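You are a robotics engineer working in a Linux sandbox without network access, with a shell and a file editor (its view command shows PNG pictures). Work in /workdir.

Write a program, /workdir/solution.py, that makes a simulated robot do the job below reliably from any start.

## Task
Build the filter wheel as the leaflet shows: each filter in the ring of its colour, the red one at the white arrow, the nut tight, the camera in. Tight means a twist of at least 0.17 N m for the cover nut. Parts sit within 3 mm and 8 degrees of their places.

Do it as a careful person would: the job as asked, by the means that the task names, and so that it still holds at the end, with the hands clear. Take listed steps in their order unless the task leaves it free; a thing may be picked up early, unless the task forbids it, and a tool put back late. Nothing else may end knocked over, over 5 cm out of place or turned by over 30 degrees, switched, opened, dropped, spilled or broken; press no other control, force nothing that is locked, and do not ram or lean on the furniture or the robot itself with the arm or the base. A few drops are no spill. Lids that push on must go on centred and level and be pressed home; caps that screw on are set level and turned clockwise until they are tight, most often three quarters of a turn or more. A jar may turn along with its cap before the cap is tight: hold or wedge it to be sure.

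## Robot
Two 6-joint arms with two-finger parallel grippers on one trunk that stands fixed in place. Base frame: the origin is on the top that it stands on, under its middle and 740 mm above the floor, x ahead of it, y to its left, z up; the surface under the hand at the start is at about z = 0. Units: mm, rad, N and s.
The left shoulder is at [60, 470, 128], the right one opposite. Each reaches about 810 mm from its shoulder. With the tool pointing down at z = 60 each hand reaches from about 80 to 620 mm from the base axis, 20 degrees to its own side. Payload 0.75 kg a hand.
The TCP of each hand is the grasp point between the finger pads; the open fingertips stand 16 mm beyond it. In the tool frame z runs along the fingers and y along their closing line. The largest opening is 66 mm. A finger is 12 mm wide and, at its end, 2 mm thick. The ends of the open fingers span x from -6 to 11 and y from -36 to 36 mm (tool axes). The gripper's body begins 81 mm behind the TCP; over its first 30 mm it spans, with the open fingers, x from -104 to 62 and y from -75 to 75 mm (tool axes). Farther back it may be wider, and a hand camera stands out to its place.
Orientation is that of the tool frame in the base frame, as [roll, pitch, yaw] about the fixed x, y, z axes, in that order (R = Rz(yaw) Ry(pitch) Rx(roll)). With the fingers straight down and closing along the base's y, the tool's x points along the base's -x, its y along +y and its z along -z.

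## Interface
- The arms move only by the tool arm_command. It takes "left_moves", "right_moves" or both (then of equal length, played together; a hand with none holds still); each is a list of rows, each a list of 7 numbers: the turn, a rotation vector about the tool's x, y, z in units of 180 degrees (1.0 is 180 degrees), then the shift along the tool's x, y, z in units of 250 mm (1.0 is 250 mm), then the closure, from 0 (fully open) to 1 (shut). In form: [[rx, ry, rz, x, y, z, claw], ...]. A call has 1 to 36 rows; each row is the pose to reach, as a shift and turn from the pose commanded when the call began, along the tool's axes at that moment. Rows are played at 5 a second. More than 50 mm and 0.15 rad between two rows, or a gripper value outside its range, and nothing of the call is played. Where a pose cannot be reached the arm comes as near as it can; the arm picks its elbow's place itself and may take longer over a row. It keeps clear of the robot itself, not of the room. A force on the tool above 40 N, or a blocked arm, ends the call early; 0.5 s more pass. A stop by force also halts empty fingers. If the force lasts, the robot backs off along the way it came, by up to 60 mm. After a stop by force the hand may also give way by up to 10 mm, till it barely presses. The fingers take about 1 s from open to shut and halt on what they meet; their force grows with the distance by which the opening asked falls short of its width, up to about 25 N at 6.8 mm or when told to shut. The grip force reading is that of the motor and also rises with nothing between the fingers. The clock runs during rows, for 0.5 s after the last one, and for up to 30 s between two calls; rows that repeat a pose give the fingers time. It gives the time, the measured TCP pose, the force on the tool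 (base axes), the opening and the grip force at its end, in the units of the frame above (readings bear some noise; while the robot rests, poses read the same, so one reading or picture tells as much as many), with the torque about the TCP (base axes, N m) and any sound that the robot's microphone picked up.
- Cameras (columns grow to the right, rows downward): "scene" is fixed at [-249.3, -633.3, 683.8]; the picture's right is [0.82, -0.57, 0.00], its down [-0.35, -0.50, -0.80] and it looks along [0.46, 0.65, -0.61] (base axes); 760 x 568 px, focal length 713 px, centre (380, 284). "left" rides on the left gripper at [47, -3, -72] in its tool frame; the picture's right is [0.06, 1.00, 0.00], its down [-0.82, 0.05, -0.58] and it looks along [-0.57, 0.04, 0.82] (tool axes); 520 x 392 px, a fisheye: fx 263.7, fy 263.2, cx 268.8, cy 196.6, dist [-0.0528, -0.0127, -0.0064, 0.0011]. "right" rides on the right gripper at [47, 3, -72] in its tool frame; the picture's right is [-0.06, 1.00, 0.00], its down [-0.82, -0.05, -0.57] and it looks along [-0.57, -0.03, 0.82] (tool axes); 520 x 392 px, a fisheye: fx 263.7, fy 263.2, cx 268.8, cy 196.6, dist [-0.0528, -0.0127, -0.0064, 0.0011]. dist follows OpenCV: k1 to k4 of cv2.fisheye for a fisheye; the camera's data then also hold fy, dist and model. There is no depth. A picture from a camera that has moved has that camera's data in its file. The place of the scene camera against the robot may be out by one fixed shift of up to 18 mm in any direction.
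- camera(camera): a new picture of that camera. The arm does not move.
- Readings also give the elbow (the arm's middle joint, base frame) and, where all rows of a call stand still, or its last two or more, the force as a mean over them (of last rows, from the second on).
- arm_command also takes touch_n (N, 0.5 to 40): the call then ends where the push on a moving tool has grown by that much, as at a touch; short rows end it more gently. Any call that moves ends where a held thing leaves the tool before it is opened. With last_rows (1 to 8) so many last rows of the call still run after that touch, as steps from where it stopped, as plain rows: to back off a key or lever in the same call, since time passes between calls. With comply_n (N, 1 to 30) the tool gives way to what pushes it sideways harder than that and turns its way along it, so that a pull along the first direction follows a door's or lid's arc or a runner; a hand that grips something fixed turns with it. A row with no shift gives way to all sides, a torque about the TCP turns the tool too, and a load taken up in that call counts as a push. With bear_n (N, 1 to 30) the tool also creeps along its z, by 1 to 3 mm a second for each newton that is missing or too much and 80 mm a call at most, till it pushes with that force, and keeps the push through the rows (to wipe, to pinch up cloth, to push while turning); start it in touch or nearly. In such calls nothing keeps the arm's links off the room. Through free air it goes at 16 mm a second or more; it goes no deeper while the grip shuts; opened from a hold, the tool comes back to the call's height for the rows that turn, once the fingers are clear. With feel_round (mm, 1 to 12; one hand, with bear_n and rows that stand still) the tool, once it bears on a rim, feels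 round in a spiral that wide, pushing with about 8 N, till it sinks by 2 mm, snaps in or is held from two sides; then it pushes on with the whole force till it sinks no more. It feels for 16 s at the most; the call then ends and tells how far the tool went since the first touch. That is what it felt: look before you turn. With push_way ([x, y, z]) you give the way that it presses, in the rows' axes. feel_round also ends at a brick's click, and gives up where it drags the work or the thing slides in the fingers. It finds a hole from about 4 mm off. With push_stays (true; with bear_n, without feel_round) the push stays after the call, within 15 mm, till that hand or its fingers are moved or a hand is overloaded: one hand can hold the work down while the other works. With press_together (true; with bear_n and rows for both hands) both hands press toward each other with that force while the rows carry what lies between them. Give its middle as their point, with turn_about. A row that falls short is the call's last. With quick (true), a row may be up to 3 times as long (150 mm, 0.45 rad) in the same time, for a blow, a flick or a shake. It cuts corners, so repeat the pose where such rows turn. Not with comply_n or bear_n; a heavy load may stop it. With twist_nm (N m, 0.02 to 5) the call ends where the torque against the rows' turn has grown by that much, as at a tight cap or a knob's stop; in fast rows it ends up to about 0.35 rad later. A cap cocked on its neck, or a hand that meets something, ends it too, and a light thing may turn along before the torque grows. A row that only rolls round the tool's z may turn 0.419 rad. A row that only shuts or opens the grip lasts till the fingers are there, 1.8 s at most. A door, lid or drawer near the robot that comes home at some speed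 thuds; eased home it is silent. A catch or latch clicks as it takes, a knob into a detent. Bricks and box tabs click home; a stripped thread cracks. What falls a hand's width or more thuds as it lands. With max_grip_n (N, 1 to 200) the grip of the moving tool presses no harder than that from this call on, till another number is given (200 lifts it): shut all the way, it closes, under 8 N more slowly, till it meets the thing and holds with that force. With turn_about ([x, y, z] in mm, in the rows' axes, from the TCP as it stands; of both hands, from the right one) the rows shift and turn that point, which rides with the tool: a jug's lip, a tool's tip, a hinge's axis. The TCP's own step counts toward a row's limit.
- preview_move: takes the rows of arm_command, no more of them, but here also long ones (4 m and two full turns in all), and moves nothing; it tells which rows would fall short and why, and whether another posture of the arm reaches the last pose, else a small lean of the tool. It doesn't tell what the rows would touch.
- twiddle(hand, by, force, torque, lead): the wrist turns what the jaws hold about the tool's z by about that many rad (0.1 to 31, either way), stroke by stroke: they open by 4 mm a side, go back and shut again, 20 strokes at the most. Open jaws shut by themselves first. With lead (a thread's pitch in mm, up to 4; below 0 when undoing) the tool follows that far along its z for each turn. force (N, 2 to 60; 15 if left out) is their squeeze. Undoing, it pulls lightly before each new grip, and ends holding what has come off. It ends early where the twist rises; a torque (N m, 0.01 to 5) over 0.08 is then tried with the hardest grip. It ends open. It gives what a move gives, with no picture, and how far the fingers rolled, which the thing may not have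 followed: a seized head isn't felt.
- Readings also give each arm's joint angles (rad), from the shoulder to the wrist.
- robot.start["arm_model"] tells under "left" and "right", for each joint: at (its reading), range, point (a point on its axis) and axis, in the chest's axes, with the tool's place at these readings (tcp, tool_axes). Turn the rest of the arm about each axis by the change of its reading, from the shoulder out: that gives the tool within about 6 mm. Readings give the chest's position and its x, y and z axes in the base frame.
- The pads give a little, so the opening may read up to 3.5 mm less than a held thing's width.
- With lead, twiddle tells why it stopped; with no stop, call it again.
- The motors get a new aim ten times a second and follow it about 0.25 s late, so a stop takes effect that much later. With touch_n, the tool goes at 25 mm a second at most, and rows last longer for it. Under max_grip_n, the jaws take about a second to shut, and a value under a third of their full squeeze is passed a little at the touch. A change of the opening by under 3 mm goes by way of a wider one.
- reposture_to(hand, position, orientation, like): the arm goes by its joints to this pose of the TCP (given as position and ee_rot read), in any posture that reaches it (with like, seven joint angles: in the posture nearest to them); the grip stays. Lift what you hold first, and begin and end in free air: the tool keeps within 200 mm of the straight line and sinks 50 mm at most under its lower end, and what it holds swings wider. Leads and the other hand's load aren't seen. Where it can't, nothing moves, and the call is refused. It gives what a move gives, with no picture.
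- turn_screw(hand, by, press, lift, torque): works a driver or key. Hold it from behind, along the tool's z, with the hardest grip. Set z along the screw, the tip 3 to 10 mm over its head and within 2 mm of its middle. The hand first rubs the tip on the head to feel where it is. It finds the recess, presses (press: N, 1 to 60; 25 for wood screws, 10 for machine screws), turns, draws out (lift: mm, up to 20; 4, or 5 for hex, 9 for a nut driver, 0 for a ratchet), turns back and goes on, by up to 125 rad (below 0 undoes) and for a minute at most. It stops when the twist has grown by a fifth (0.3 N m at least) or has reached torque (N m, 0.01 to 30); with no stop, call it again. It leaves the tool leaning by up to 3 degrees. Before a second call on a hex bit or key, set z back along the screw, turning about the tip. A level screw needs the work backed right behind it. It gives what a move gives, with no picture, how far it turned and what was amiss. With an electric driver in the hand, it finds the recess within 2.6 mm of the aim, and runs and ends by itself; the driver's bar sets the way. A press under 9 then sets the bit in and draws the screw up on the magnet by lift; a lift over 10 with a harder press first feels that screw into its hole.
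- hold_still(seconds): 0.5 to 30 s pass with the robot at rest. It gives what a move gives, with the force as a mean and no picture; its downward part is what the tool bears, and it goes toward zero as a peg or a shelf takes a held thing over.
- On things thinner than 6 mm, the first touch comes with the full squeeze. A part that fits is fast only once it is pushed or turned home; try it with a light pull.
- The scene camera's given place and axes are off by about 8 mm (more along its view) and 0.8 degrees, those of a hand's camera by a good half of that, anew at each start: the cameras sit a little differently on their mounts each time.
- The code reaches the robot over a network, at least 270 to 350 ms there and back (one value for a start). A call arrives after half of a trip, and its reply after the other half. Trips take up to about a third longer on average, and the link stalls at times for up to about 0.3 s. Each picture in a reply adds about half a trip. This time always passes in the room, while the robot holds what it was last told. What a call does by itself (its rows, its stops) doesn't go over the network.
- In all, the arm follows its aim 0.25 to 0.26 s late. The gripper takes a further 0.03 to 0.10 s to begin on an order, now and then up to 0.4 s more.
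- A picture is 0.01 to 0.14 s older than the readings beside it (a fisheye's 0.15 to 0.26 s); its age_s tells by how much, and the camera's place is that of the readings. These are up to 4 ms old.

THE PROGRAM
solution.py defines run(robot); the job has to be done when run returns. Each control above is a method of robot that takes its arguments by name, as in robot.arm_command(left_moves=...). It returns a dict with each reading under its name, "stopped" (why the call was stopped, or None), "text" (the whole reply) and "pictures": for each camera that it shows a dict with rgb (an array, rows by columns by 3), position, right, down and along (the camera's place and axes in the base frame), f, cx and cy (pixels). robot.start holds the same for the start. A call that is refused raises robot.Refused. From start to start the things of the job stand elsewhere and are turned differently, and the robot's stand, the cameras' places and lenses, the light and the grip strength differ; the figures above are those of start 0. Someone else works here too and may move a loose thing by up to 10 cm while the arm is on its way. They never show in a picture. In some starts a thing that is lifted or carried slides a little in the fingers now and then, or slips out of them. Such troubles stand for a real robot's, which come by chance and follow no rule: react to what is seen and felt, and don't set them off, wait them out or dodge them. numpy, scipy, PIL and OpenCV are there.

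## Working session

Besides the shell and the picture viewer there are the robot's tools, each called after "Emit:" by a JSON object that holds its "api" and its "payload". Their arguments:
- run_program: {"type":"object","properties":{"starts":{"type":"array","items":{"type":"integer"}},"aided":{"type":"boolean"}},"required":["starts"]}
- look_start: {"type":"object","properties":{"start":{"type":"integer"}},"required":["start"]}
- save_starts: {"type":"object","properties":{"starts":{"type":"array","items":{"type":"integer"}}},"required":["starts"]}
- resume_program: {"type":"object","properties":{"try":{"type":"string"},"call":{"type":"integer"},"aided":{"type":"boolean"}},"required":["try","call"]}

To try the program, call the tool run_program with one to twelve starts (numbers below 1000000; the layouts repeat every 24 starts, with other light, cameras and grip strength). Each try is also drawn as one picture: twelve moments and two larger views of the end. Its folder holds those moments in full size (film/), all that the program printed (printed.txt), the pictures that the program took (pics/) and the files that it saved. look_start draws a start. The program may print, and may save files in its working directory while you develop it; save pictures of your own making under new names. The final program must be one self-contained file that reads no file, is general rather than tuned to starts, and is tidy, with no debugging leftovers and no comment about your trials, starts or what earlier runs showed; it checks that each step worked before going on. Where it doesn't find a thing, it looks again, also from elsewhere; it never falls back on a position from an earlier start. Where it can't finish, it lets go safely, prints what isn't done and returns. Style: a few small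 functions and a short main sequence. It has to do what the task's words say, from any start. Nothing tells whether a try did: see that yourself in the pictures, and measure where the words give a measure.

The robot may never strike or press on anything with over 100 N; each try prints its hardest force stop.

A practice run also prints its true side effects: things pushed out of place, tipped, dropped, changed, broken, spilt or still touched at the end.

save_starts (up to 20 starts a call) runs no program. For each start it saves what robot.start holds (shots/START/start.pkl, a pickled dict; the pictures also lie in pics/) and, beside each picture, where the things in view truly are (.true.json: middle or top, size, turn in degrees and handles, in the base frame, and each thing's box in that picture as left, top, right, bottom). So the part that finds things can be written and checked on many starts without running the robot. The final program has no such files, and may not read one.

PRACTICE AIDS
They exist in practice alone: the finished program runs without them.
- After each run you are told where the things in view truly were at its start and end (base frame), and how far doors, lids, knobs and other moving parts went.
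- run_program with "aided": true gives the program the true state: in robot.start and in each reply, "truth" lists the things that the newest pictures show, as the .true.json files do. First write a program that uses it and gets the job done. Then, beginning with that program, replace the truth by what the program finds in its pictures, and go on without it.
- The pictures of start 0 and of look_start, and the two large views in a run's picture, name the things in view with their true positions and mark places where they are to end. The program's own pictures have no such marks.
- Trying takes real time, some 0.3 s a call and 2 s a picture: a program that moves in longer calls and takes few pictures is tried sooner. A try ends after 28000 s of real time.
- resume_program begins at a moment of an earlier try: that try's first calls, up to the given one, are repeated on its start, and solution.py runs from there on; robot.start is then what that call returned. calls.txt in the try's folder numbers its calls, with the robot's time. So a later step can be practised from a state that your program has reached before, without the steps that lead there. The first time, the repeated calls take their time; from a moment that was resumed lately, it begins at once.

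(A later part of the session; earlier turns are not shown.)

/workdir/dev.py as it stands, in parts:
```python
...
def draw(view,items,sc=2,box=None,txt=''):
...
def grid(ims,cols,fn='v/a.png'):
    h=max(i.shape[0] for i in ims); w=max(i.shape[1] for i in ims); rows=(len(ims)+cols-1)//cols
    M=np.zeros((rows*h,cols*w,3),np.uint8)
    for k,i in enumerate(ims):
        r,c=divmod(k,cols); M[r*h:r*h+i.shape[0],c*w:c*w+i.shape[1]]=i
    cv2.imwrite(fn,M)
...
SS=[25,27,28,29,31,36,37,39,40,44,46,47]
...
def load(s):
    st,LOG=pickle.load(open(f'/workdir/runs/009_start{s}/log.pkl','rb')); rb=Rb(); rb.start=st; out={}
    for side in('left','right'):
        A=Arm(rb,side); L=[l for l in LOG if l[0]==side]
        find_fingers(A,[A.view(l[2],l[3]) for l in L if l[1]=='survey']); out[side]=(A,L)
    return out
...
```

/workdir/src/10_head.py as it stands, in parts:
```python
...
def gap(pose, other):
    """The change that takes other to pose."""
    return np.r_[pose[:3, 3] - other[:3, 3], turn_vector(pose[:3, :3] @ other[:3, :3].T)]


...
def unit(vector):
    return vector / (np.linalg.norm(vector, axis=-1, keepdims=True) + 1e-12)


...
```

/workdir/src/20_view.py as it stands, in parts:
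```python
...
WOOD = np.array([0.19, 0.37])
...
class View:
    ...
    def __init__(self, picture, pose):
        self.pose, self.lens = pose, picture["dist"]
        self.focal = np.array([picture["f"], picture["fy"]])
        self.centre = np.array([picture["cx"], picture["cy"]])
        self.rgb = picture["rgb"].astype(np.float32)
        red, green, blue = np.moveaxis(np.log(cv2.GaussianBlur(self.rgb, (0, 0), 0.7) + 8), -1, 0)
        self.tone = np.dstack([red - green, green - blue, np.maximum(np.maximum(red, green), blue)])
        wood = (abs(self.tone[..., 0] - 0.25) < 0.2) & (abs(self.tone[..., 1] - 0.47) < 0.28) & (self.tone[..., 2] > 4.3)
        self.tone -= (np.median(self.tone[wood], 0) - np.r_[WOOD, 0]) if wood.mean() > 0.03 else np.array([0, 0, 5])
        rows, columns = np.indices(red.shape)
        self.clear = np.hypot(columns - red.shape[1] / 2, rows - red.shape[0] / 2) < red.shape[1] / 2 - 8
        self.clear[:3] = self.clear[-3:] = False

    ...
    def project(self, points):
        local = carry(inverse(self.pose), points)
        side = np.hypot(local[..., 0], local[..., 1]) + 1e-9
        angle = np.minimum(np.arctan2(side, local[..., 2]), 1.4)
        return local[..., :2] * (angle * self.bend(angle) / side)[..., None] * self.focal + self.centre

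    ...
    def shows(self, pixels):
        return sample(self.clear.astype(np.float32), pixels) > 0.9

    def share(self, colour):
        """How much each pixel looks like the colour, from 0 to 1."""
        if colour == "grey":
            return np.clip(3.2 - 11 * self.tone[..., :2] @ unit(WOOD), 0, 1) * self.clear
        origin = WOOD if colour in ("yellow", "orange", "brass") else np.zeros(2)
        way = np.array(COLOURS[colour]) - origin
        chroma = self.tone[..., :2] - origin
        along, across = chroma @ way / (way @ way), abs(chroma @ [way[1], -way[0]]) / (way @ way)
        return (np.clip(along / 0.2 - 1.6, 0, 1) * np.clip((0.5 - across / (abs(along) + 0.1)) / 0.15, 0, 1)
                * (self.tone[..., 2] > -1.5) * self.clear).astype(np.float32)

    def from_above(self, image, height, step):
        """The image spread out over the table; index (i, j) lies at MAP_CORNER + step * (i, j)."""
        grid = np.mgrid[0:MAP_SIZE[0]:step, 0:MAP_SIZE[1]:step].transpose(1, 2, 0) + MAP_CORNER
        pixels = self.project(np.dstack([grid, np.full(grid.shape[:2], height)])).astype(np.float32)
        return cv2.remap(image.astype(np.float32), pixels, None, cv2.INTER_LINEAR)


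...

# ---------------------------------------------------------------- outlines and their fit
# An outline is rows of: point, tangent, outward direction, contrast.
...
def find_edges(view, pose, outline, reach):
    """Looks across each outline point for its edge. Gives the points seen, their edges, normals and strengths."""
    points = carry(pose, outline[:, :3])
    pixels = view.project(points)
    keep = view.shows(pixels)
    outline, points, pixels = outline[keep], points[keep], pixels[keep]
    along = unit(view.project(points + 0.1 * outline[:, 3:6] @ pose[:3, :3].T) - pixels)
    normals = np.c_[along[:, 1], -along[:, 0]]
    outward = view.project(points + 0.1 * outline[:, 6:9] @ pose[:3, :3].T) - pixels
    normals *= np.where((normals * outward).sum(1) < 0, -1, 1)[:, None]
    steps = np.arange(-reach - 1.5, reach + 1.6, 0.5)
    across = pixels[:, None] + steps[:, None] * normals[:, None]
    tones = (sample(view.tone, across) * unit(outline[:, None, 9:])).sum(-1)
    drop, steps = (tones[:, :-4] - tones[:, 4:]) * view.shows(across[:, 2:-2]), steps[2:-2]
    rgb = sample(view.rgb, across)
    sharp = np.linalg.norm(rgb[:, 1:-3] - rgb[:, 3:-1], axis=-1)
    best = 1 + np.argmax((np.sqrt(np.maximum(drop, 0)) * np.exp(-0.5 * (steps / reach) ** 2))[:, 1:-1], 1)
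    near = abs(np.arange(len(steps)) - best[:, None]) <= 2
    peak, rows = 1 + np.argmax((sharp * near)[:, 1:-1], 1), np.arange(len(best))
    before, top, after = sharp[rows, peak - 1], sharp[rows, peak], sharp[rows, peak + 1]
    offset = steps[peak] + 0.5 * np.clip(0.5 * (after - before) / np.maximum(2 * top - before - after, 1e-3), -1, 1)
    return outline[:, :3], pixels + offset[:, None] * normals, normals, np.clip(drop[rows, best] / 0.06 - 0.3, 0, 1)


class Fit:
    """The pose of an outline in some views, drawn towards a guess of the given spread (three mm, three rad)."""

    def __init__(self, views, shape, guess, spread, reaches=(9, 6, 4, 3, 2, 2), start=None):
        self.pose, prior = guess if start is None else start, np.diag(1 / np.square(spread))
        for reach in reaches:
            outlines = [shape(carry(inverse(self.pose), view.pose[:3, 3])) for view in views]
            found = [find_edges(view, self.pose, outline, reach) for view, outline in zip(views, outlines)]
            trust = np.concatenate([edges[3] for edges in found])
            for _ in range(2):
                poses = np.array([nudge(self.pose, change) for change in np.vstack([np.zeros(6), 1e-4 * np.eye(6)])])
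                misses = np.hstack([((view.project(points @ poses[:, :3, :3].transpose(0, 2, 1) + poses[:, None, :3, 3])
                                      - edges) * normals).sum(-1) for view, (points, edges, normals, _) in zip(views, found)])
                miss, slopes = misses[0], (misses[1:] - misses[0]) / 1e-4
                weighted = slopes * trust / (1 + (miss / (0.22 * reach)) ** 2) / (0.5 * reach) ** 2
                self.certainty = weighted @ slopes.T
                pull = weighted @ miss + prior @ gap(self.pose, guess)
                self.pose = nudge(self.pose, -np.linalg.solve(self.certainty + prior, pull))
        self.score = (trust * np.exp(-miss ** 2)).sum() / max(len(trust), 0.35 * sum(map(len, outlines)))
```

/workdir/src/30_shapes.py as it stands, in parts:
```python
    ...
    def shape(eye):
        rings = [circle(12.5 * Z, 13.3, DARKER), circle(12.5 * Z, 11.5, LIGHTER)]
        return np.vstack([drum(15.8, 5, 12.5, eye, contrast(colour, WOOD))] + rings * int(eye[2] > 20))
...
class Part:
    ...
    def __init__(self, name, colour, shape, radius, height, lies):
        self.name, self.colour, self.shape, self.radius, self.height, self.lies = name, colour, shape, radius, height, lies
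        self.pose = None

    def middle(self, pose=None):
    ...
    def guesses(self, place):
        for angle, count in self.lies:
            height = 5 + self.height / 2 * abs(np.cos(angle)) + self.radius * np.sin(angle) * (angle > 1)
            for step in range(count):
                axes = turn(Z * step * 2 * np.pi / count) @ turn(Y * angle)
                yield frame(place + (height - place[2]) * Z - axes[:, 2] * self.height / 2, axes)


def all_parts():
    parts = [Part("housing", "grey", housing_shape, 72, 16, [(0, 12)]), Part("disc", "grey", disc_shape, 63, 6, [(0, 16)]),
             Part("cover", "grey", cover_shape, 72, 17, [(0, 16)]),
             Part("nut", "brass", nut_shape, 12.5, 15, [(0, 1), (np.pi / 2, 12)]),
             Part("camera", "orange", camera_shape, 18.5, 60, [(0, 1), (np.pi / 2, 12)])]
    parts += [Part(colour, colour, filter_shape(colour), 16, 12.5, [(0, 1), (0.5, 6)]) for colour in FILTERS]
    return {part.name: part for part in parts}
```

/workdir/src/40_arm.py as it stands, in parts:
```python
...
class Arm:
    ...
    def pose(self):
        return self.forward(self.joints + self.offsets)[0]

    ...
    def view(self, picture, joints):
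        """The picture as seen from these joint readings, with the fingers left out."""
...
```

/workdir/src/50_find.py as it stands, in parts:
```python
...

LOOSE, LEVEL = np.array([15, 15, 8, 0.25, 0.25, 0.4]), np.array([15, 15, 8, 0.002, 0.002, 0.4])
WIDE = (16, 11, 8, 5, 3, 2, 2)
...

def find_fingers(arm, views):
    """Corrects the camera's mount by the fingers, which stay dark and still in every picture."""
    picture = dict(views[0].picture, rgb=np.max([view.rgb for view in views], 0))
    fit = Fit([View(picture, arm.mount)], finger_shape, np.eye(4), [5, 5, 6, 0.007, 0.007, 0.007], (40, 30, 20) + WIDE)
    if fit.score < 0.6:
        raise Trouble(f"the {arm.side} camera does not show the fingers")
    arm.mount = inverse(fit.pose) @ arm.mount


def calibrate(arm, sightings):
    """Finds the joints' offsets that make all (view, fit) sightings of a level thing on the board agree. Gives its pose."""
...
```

View /workdir/v/a.png

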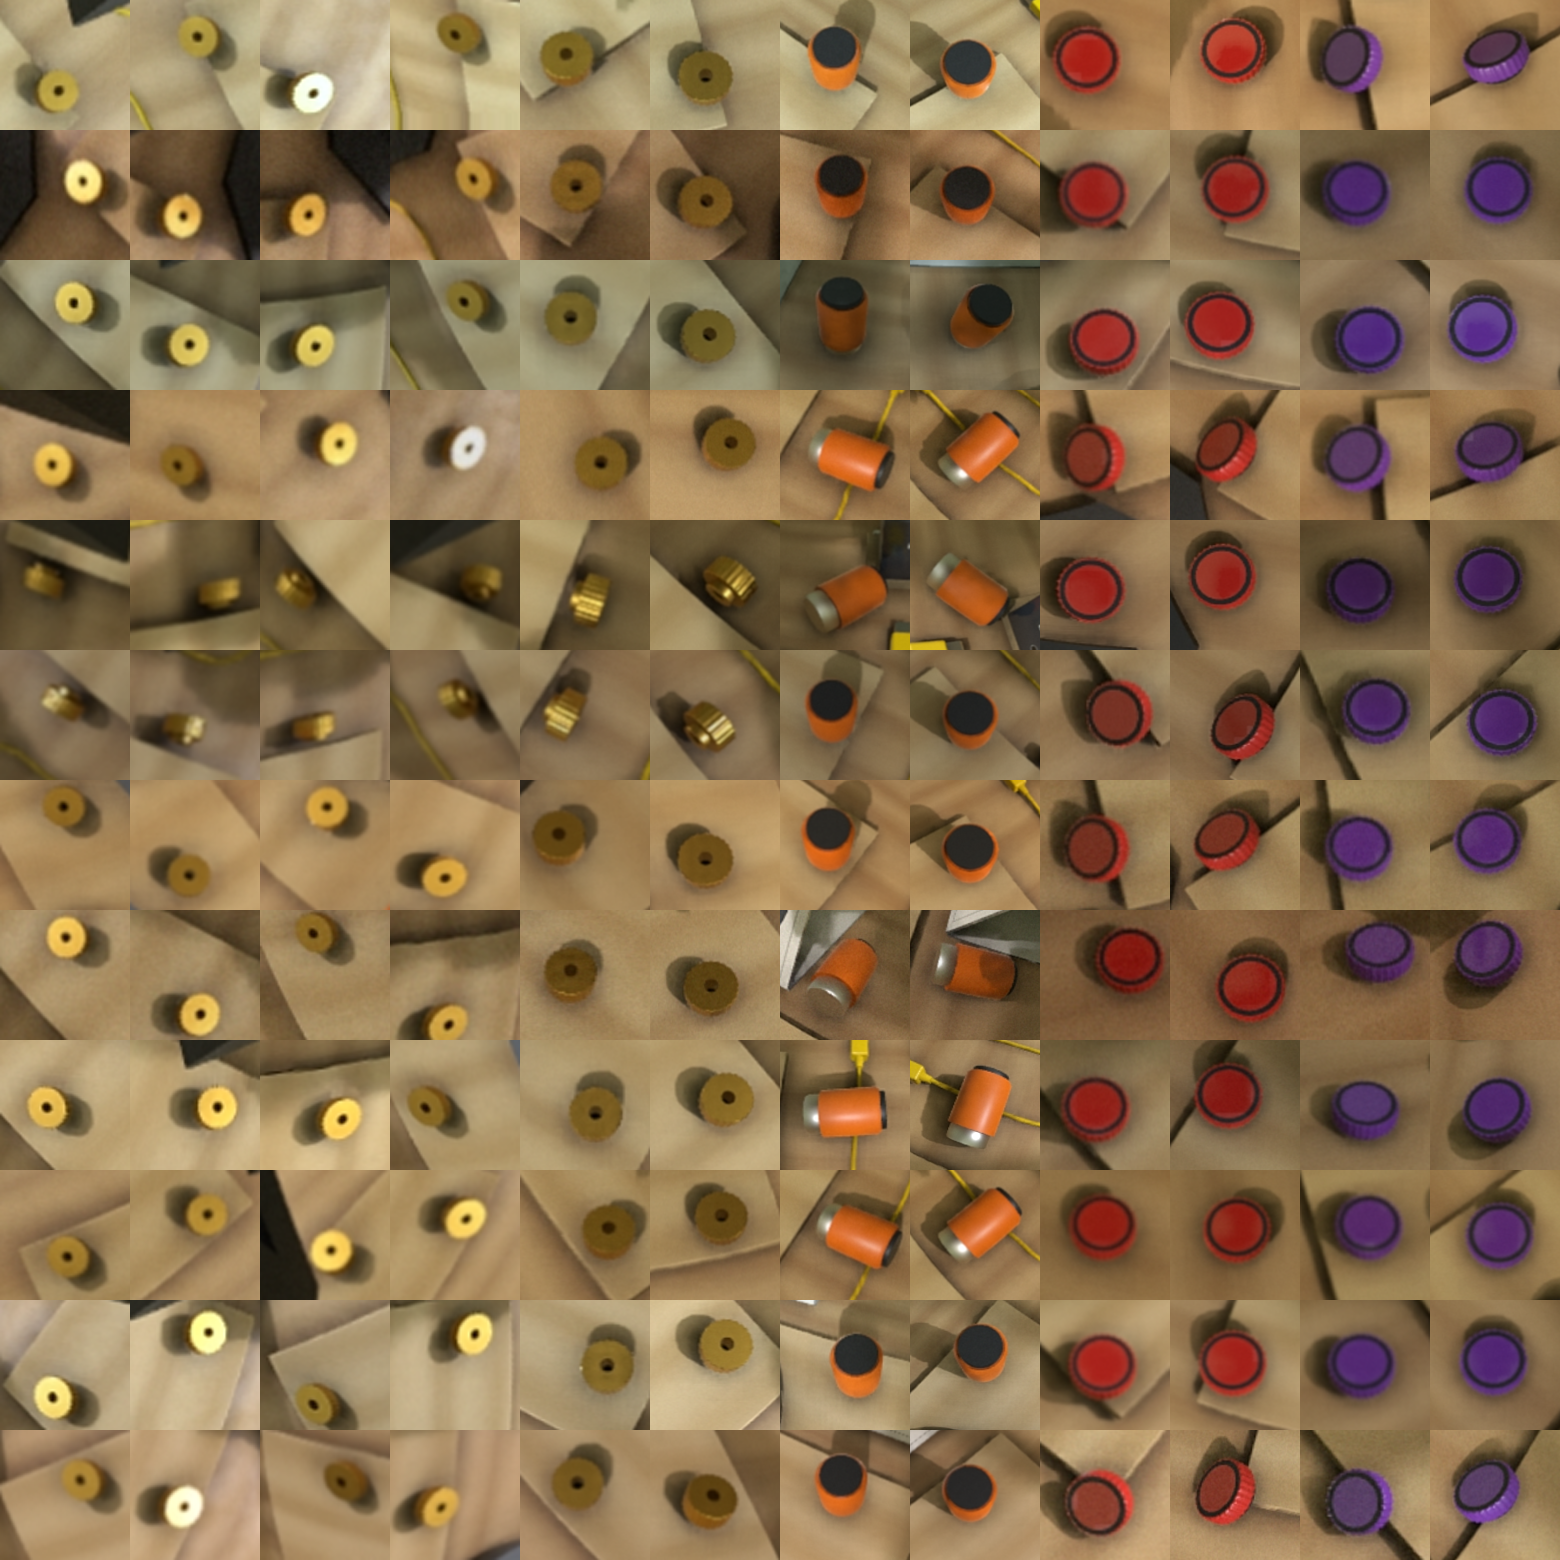

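```bash
cd /workdir && python3 - <<'E'
s=open('src/20_view.py').read()
a=s.index('    def from_above('); b=s.index('# ---------------------------------------------------------------- outlines')
s=s[:a]+'''    def from_above(self, image, places):
        """The image's values at a grid of places, weighted by how steeply these are seen."""
        steep = np.clip(unit(self.pose[:3, 3] - places)[..., 2] - 0.45, 0, 1)
        return steep * cv2.remap(image.astype(np.float32), self.project(places).astype(np.float32), None, cv2.INTER_LINEAR)


'''+s[b:]
s=s.replace('''        if colour == "grey":
            return np.clip(3.2 - 11 * self.tone[..., :2] @ unit(WOOD), 0, 1) * self.clear
''','''        if colour == "not wood":
            return np.clip(np.linalg.norm(self.tone[..., :2] - 1.2 * WOOD, axis=-1) / 0.1 - 2.2, 0, 1) * self.clear
''')
s=s.replace('''        red, green, blue = np.moveaxis(np.log(cv2.GaussianBlur(self.rgb, (0, 0), 0.7) + 8), -1, 0)
        self.tone = np.dstack([red - green, green - blue, np.maximum(np.maximum(red, green), blue)])
        wood = (abs(self.tone[..., 0] - 0.25) < 0.2) & (abs(self.tone[..., 1] - 0.47) < 0.28) & (self.tone[..., 2] > 4.3)
''','''        red, green, blue = np.moveaxis(np.log(cv2.GaussianBlur(self.rgb, (0, 0), 0.7) + 6), -1, 0)
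        self.tone = np.dstack([red - green, green - blue, np.maximum(np.maximum(red, green), blue)])
        wood = (abs(self.tone[..., 0] - 0.25) < 0.23) & (abs(self.tone[..., 1] - 0.47) < 0.28) & (self.tone[..., 2] > 4.1)
''')
s=s.replace('''    return outline[:, :3], pixels + offset[:, None] * normals, normals, np.clip(drop[rows, best] / 0.06 - 0.3, 0, 1)
''','''    trust = np.clip(drop[rows, best] / np.linalg.norm(outline[:, 9:], axis=1) / 0.17 - 0.4, 0, 1)
    return outline[:, :3], pixels + offset[:, None] * normals, normals, trust
''')
s=s.replace('''reaches=(9, 6, 4, 3, 2, 2), start=None):
        self.pose, prior = guess if start is None else start, np.diag(1 / np.square(spread))
        for reach in reaches:
''','''search=4, start=None):
        self.pose, prior = guess if start is None else start, np.diag(1 / np.square(spread))
        widest = max(3, search * views[0].focal[0] / min(np.linalg.norm(view.pose[:3, 3] - guess[:3, 3]) for view in views))
        for reach in [widest, *np.geomspace(widest, 2, 2 + int(2.5 * np.log(widest / 2))), 2]:
''')
open('src/20_view.py','w').write(s)
s=open('src/30_shapes.py').read().replace('"grey"','"not wood"')
open('src/30_shapes.py','w').write(s)
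s=open('src/50_find.py').read()
a=s.index('LOOSE, LEVEL'); b=s.index('def find_fingers')
s=s[:a]+'''TABLE = np.array([[-60, -600], [560, 620]])


def grid_of(corners, step, height):
    places = np.mgrid[corners[0, 0]:corners[1, 0]:step, corners[0, 1]:corners[1, 1]:step].transpose(1, 2, 0)
    return np.dstack([places, np.full(places.shape[:2], height)])


def blobs(views, part, corners, count=3):
    """The places between the corners that look most like the part, by colour and size."""
    step, rim = min(3.0, part.radius / 6), 1.1 * part.radius + 14
    places = grid_of(corners + [[-rim], [rim]], step, 5 + 0.7 * min(part.height, 36))
    like = sum(view.from_above(view.share(part.colour), places) for view in views)
    seen = sum(view.from_above(view.clear, places) for view in views)
    like, seen = like / (seen + 0.02), seen / (seen + 0.02)
    radii = step * np.hypot(*np.indices([2 * int(rim / step) + 1] * 2) - int(rim / step))
    inner, outer = (radii < part.radius) * (0.3 + 2 * (radii / 72) ** 4), 1.0 * (abs(radii - rim + 5) < 5)
    match = sum(sign * cv2.filter2D(like, -1, kernel) / np.maximum(cv2.filter2D(seen, -1, kernel), 0.55 * kernel.sum())
                for sign, kernel in ((1, inner), (-0.8, outer)))
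    match *= ((places[..., :2] > corners[0]) & (places[..., :2] < corners[1])).all(-1)
    for _ in range(count):
        best = np.unravel_index(match.argmax(), match.shape)
        if match[best] > 0.12:
            yield places[best]
        match *= np.linalg.norm(places - places[best], axis=-1) > 1.7 * part.radius


def around(place, reach):
    return place[:2] + np.array([[-reach], [reach]])


def spot(views, part, corners):
    """Fits of the part at its likeliest places between the corners, the best first."""
    fits = []
    for place in blobs(views, part, corners):
        best = sorted(views, key=lambda view: np.linalg.norm(view.pose[:3, 3] - place) / (view.shows(view.project(place[None]))[0] + 0.1))[:2]
        fits.append(max((Fit(best, part.shape, guess, part.spread, 3 + part.radius / 10) for guess in part.guesses(place)),
                        key=lambda fit: fit.score))
    return sorted(fits, key=lambda fit: -fit.score)


'''+s[b:]
s=s.replace('(40, 30, 20) + WIDE)','14)')
open('src/50_find.py','w').write(s)
s=open('src/30_shapes.py').read()
s=s.replace('''        self.pose = None
''','''        self.pose, self.spread = None, np.array([10, 10, 8] + [min(0.25, 5 / radius)] * 2 + [0.4])
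''')
open('src/30_shapes.py','w').write(s)
E
cat > h9.py <<'E'
from dev import *
from multiprocessing import Pool
def job(s):
    D=load(s); P=all_parts(); out=''; res={}; ims=[]
    for side,(A,L) in D.items():
        V=[A.view(l[2],l[3]) for l in L if l[1]=='survey']
        F=[spot([v],P['housing'],np.array([[120,-200],[400,220]])) for v in V[3:7]]
        out+=f'{s} {side[0]} '+' | '.join(' '.join('%.2f(%d,%d)'%(f.score,*f.pose[:2,3]) for f in fs[:2]) for fs in F)+'\n'
        H=max((f for fs in F for f in fs),key=lambda f:f.score).pose; S=[]
        for l in L:
            if l[1]!='cal': continue
            v=A.view(l[2],l[3]); fs=spot([v],P['housing'],around(H[:3,3],45))
            if fs and fs[0].score>0.5: S.append((v,fs[0]))
            if not fs or fs[0].score<0.7: ims.append(draw(v,[(housing_shape,f.pose) for f in fs[:1]],sc=.75,txt='%d %.2f'%(s,fs[0].score if fs else 0)))
        H=calibrate(A,S); E=[]
        for v,f in S:
            v=A.view(v.picture,v.joints); g=Fit([v],housing_shape,H,P['housing'].spread); E.append(gap(g.pose,H)*[1,1,1,57,57,57])
        out+=f'      {np.array([f.score for v,f in S])} sd {np.std(E,0)} H {H[:3,3].round(1)} off {(A.offsets*1e3).round()}\n'
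        res[side]=(A.offsets,A.mount,H)
    return out,res,ims
if __name__=='__main__':
    R=Pool(2).map(job,SS); print(''.join(r[0] for r in R)); pickle.dump({s:r[1] for s,r in zip(SS,R)},open('cal2.pkl','wb'))
    ims=[i for r in R for i in r[2]]; print(len(ims)); grid(ims[:16],4)
E
export OMP_NUM_THREADS=1; time python3 h9.py
```

```text
25 l 0.77(278,51) 0.36(238,-152) | 0.90(275,46) 0.40(233,-151) | 0.56(235,-131) 0.47(281,60) | 0.84(277,63) 0.28(242,-115)
      [0.86 0.83 0.82 0.85 0.84 0.83] sd [0.08 0.13 0.15 0.18 0.05 0.22] H [257.6  56.    8.1] off [ -2.  -3.   5.  35.  16. -46.]
25 r 0.76(260,73) 0.38(204,-114) | 0.94(252,56) 0.57(200,-124) | 0.33(206,-117) 0.21(403,-78) | 0.48(272,81) 0.28(217,-109)
      [0.89 0.91 0.9  0.6  0.9 ] sd [0.29 0.33 0.4  0.29 0.22 0.31] H [253.9  61.9   8. ] off [ 25.   3.  -3. -36.  21. -32.]
27 l 0.78(295,-36) 0.31(292,128) | 0.82(292,-28) 0.30(186,-208) | 0.39(180,-194) 0.30(278,139) | 0.81(289,-29) 0.31(301,132)
      [0.81 0.83 0.78 0.79 0.81 0.84] sd [0.13 0.09 0.33 0.32 0.21 0.26] H [264.3 -40.7   8.8] off [ -2. -10.   8.  13.  -5. -98.]
27 r 0.71(266,-24) 0.41(266,174) | 0.94(258,-27) 0.39(129,-205) | 0.43(131,-210) 0.38(267,-30) | 0.86(274,-27) 0.34(145,-206)
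      [0.89 0.88 0.86 0.86 0.57 0.69 0.86] sd [0.43 0.57 0.29 0.5  0.35 0.32] H [263.1 -43.5   9.5] off [ -7.  -8.  -1.  -9.  42. -35.]
28 l 0.82(264,-19) 0.41(263,-193) | 0.93(269,-10) 0.10(219,174) | 0.50(252,-193) 0.31(259,129) | 0.83(254,-34) 0.28(281,126)
      [0.83 0.82 0.78 0.83 0.86 0.82] sd [0.12 0.08 0.22 0.21 0.11 0.2 ] H [276.8 -37.1   8.6] off [  1.   0.   9. -33. -52. -21.]
28 r 0.90(257,-26) 0.45(274,149) | 0.96(251,-34) 0.48(283,126) | 0.41(261,-32) 0.27(245,-206) | 0.88(265,-28) 0.40(256,-206)
      [0.87 0.54 0.86 0.51 0.6  0.74 0.91] sd [1.46 0.93 1.47 0.7  0.54 0.5 ] H [247.4 -45.2   9.5] off [ 40. -44.  49. -41.  14.  42.]
29 l 0.79(272,66) 0.43(247,-115) | 0.31(250,-121) 0.27(265,75) | 0.64(270,65) 0.36(244,-110) | 0.81(266,67) 0.32(238,-103)
      [0.81 0.82 0.73 0.85 0.51 0.84 0.87] sd [0.12 0.27 0.26 0.2  0.22 0.21] H [269.4  57.9   8.6] off [ -2.  -7.  -5.  17. -13.  24.]
29 r 0.74(273,48) 0.34(251,-135) | 0.92(277,48) 0.40(253,-133) | 0.37(248,-134) 0.22(402,-38) | 0.81(266,49) 0.37(245,-133)
      [0.89 0.88 0.85 0.86 0.78 0.82 0.85] sd [0.12 0.21 0.2  0.26 0.2  0.31] H [268.9  60.1   8.1] off [ -2.  -9.   3.  11. -20.  -1.]
31 l 0.80(262,-33) 0.30(295,124) | 0.95(267,-39) 0.44(122,-212) | 0.31(276,115) 0.29(122,-207) | 0.85(255,-34) 0.36(290,124)
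      [0.87 0.84 0.84 0.54 0.85 0.84] sd [0.13 0.12 0.18 0.11 0.08 0.21] H [266.7 -40.9   8.7] off [ -2.  -1.   0.  13. -19.  20.]
31 r 0.80(269,-63) 0.24(270,99) | 0.27(303,73) 0.21(188,-202) | 0.71(260,-61) 0.17(132,-199) | 0.86(254,-53) 0.23(394,20)
      [0.84 0.89 0.87 0.88 0.8  0.89 0.86] sd [0.2  0.09 0.28 0.18 0.22 0.22] H [278.6 -41.4   7.5] off [ -1.  -2.   3. -15. -61. -13.]
36 l 0.70(261,0) 0.21(285,159) | 0.96(256,6) 0.48(186,-162) | 0.40(193,-176) 0.25(260,162) | 0.77(266,-3) 0.24(291,156)
      [0.88 0.69 0.77 0.53 0.83 0.86] sd [0.29 0.46 0.67 0.33 0.13 0.31] H [267.   19.7   7.7] off [ -9. -21.  28. -27.  10. -26.]
36 r 0.48(246,18) 0.41(177,-149) | 0.91(242,15) 0.33(176,-149) | 0.42(179,-138) 0.33(281,205) | 0.68(255,28) 0.37(186,-141)
      [0.85 0.86 0.89 0.94 0.78 0.86 0.87] sd [0.16 0.13 0.17 0.25 0.29 0.36] H [266.6   6.3   7.7] off [  3.  -1.   2. -38.  17.  37.]
37 l 0.74(268,66) 0.29(303,213) | 0.41(223,-133) 0.24(255,77) | 0.65(267,64) 0.49(218,-128) | 0.82(263,67) 0.29(298,215)
      [0.86 0.83 0.81 0.81 0.82 0.85] sd [0.16 0.26 0.22 0.37 0.18 0.26] H [269.1  59.8   8.1] off [ -3.  -5.  -2.  10. -14.  16.]
37 r 0.42(254,76) 0.41(200,-128) | 0.86(244,56) 0.54(193,-140) | 0.32(202,-131) 0.17(241,58) | 0.44(268,86) 0.34(212,-122)
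      [0.89 0.52 0.89 0.87 0.6  0.86 0.86] sd [0.38 0.44 0.39 0.33 0.22 0.37] H [265.7  53.6   8. ] off [  6.  -5.  18. -58.  12.  -5.]
39 l 0.41(252,-76) 0.27(262,94) | 0.87(236,-58) 0.32(262,105) | 0.40(272,92) 0.13(225,218) | 0.65(271,-75) 0.22(295,98)
      [0.69 0.51 0.82 0.84 0.52 0.72] sd [1.67 0.62 1.94 0.71 0.44 0.48] H [263.5 -39.6   8.7] off [ -5. -11.  27. -45.  16. -56.]
39 r 0.86(263,-38) 0.30(283,132) | 0.91(257,-59) 0.22(255,150) | 0.43(259,-51) 0.18(232,-202) | 0.77(267,-32) 0.43(246,-210)
      [0.93 0.89 0.82 0.88 0.5  0.85 0.84] sd [0.18 0.25 0.29 0.19 0.24 0.3 ] H [266.2 -43.8   8.6] off [ 14.  -1.   3. -53.   2. -77.]
40 l 0.57(262,-33) 0.33(297,123) | 0.92(267,-44) | 0.53(207,-210) 0.32(278,111) | 0.84(258,-36) 0.29(294,122)
      [0.83 0.81 0.8  0.84 0.86 0.86] sd [0.13 0.18 0.23 0.22 0.08 0.25] H [266.7 -41.7   9.1] off [-2.  1. -6. 20. -8. 40.]
40 r 0.88(276,-57) 0.28(284,109) | 0.31(261,-83) 0.20(272,143) | 0.56(267,-62) 0.14(242,200) | 0.83(263,-52) 0.31(281,113)
      [0.92 0.89 0.86 0.91 0.63 0.88 0.87] sd [0.22 0.17 0.2  0.21 0.11 0.26] H [266.  -37.4   7.4] off [ 19.  -2.   4.  -5. -41. -46.]
44 l 0.69(262,45) 0.38(261,-145) | 0.90(258,43) 0.38(253,-138) | 0.51(268,49) 0.39(266,-139) | 0.76(270,52) 0.31(270,-131)
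      [0.82 0.84 0.79 0.81 0.85 0.81] sd [0.15 0.21 0.24 0.34 0.09 0.17] H [260.7  59.4   8.6] off [-2. -3. -1.  2. 31. -3.]
44 r 0.66(288,60) 0.46(298,213) | 0.85(291,66) | 0.41(273,-131) | 0.83(276,45) 0.38(268,-133)
      [0.88 0.91 0.85 0.83 0.81 0.87 0.88] sd [0.13 0.14 0.16 0.32 0.25 0.31] H [261.2  65.4   8.7] off [ -3.  -2.   0.  45. -12. -43.]
46 l 0.76(276,-37) 0.30(294,-206) | 0.89(276,-32) | 0.52(273,-196) 0.30(274,127) | 0.79(274,-34) 0.32(302,140)
      [0.83 0.78 0.81 0.8  0.82 0.84] sd [0.12 0.17 0.35 0.31 0.21 0.23] H [267.6 -39.4   8.5] off [ -2. -11.   6.  -1.  -8. -27.]
46 r 0.88(275,-50) 0.35(269,116) | 0.72(283,-39) 0.45(307,121) | 0.51(273,-45) 0.13(306,-202) | 0.90(263,-54) 0.32(264,106)
      [0.93 0.88 0.85 0.9  0.8  0.84 0.88] sd [0.18 0.16 0.1  0.11 0.3  0.27] H [266.6 -34.8   7.8] off [ -3. -12.   9.  42. -37.  27.]
47 l 0.81(268,-32) 0.30(294,127) | 0.95(272,-29) 0.44(118,-191) | 0.38(114,-181) 0.31(291,122) | 0.85(263,-35) 0.32(290,125)
      [0.83 0.81 0.87 0.83 0.87 0.85] sd [0.07 0.18 0.12 0.27 0.05 0.24] H [268.6 -39.9   8.8] off [ -0.  -1.   5.  -2. -24. -20.]
47 r 0.71(265,-24) 0.47(280,139) | 0.91(258,-29) 0.33(291,135) | 0.50(270,-33) 0.27(112,-192) | 0.88(273,-32) 0.24(121,-189)
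      [0.87 0.87 0.91 0.89 0.62 0.87 0.91] sd [0.21 0.24 0.3  0.35 0.26 0.3 ] H [249.  -35.8   7.9] off [ 26.  -9.   4.  -2.  30. -26.]

31
real	1m55.147s
user	3m33.792s
sys	0m0.961s
```

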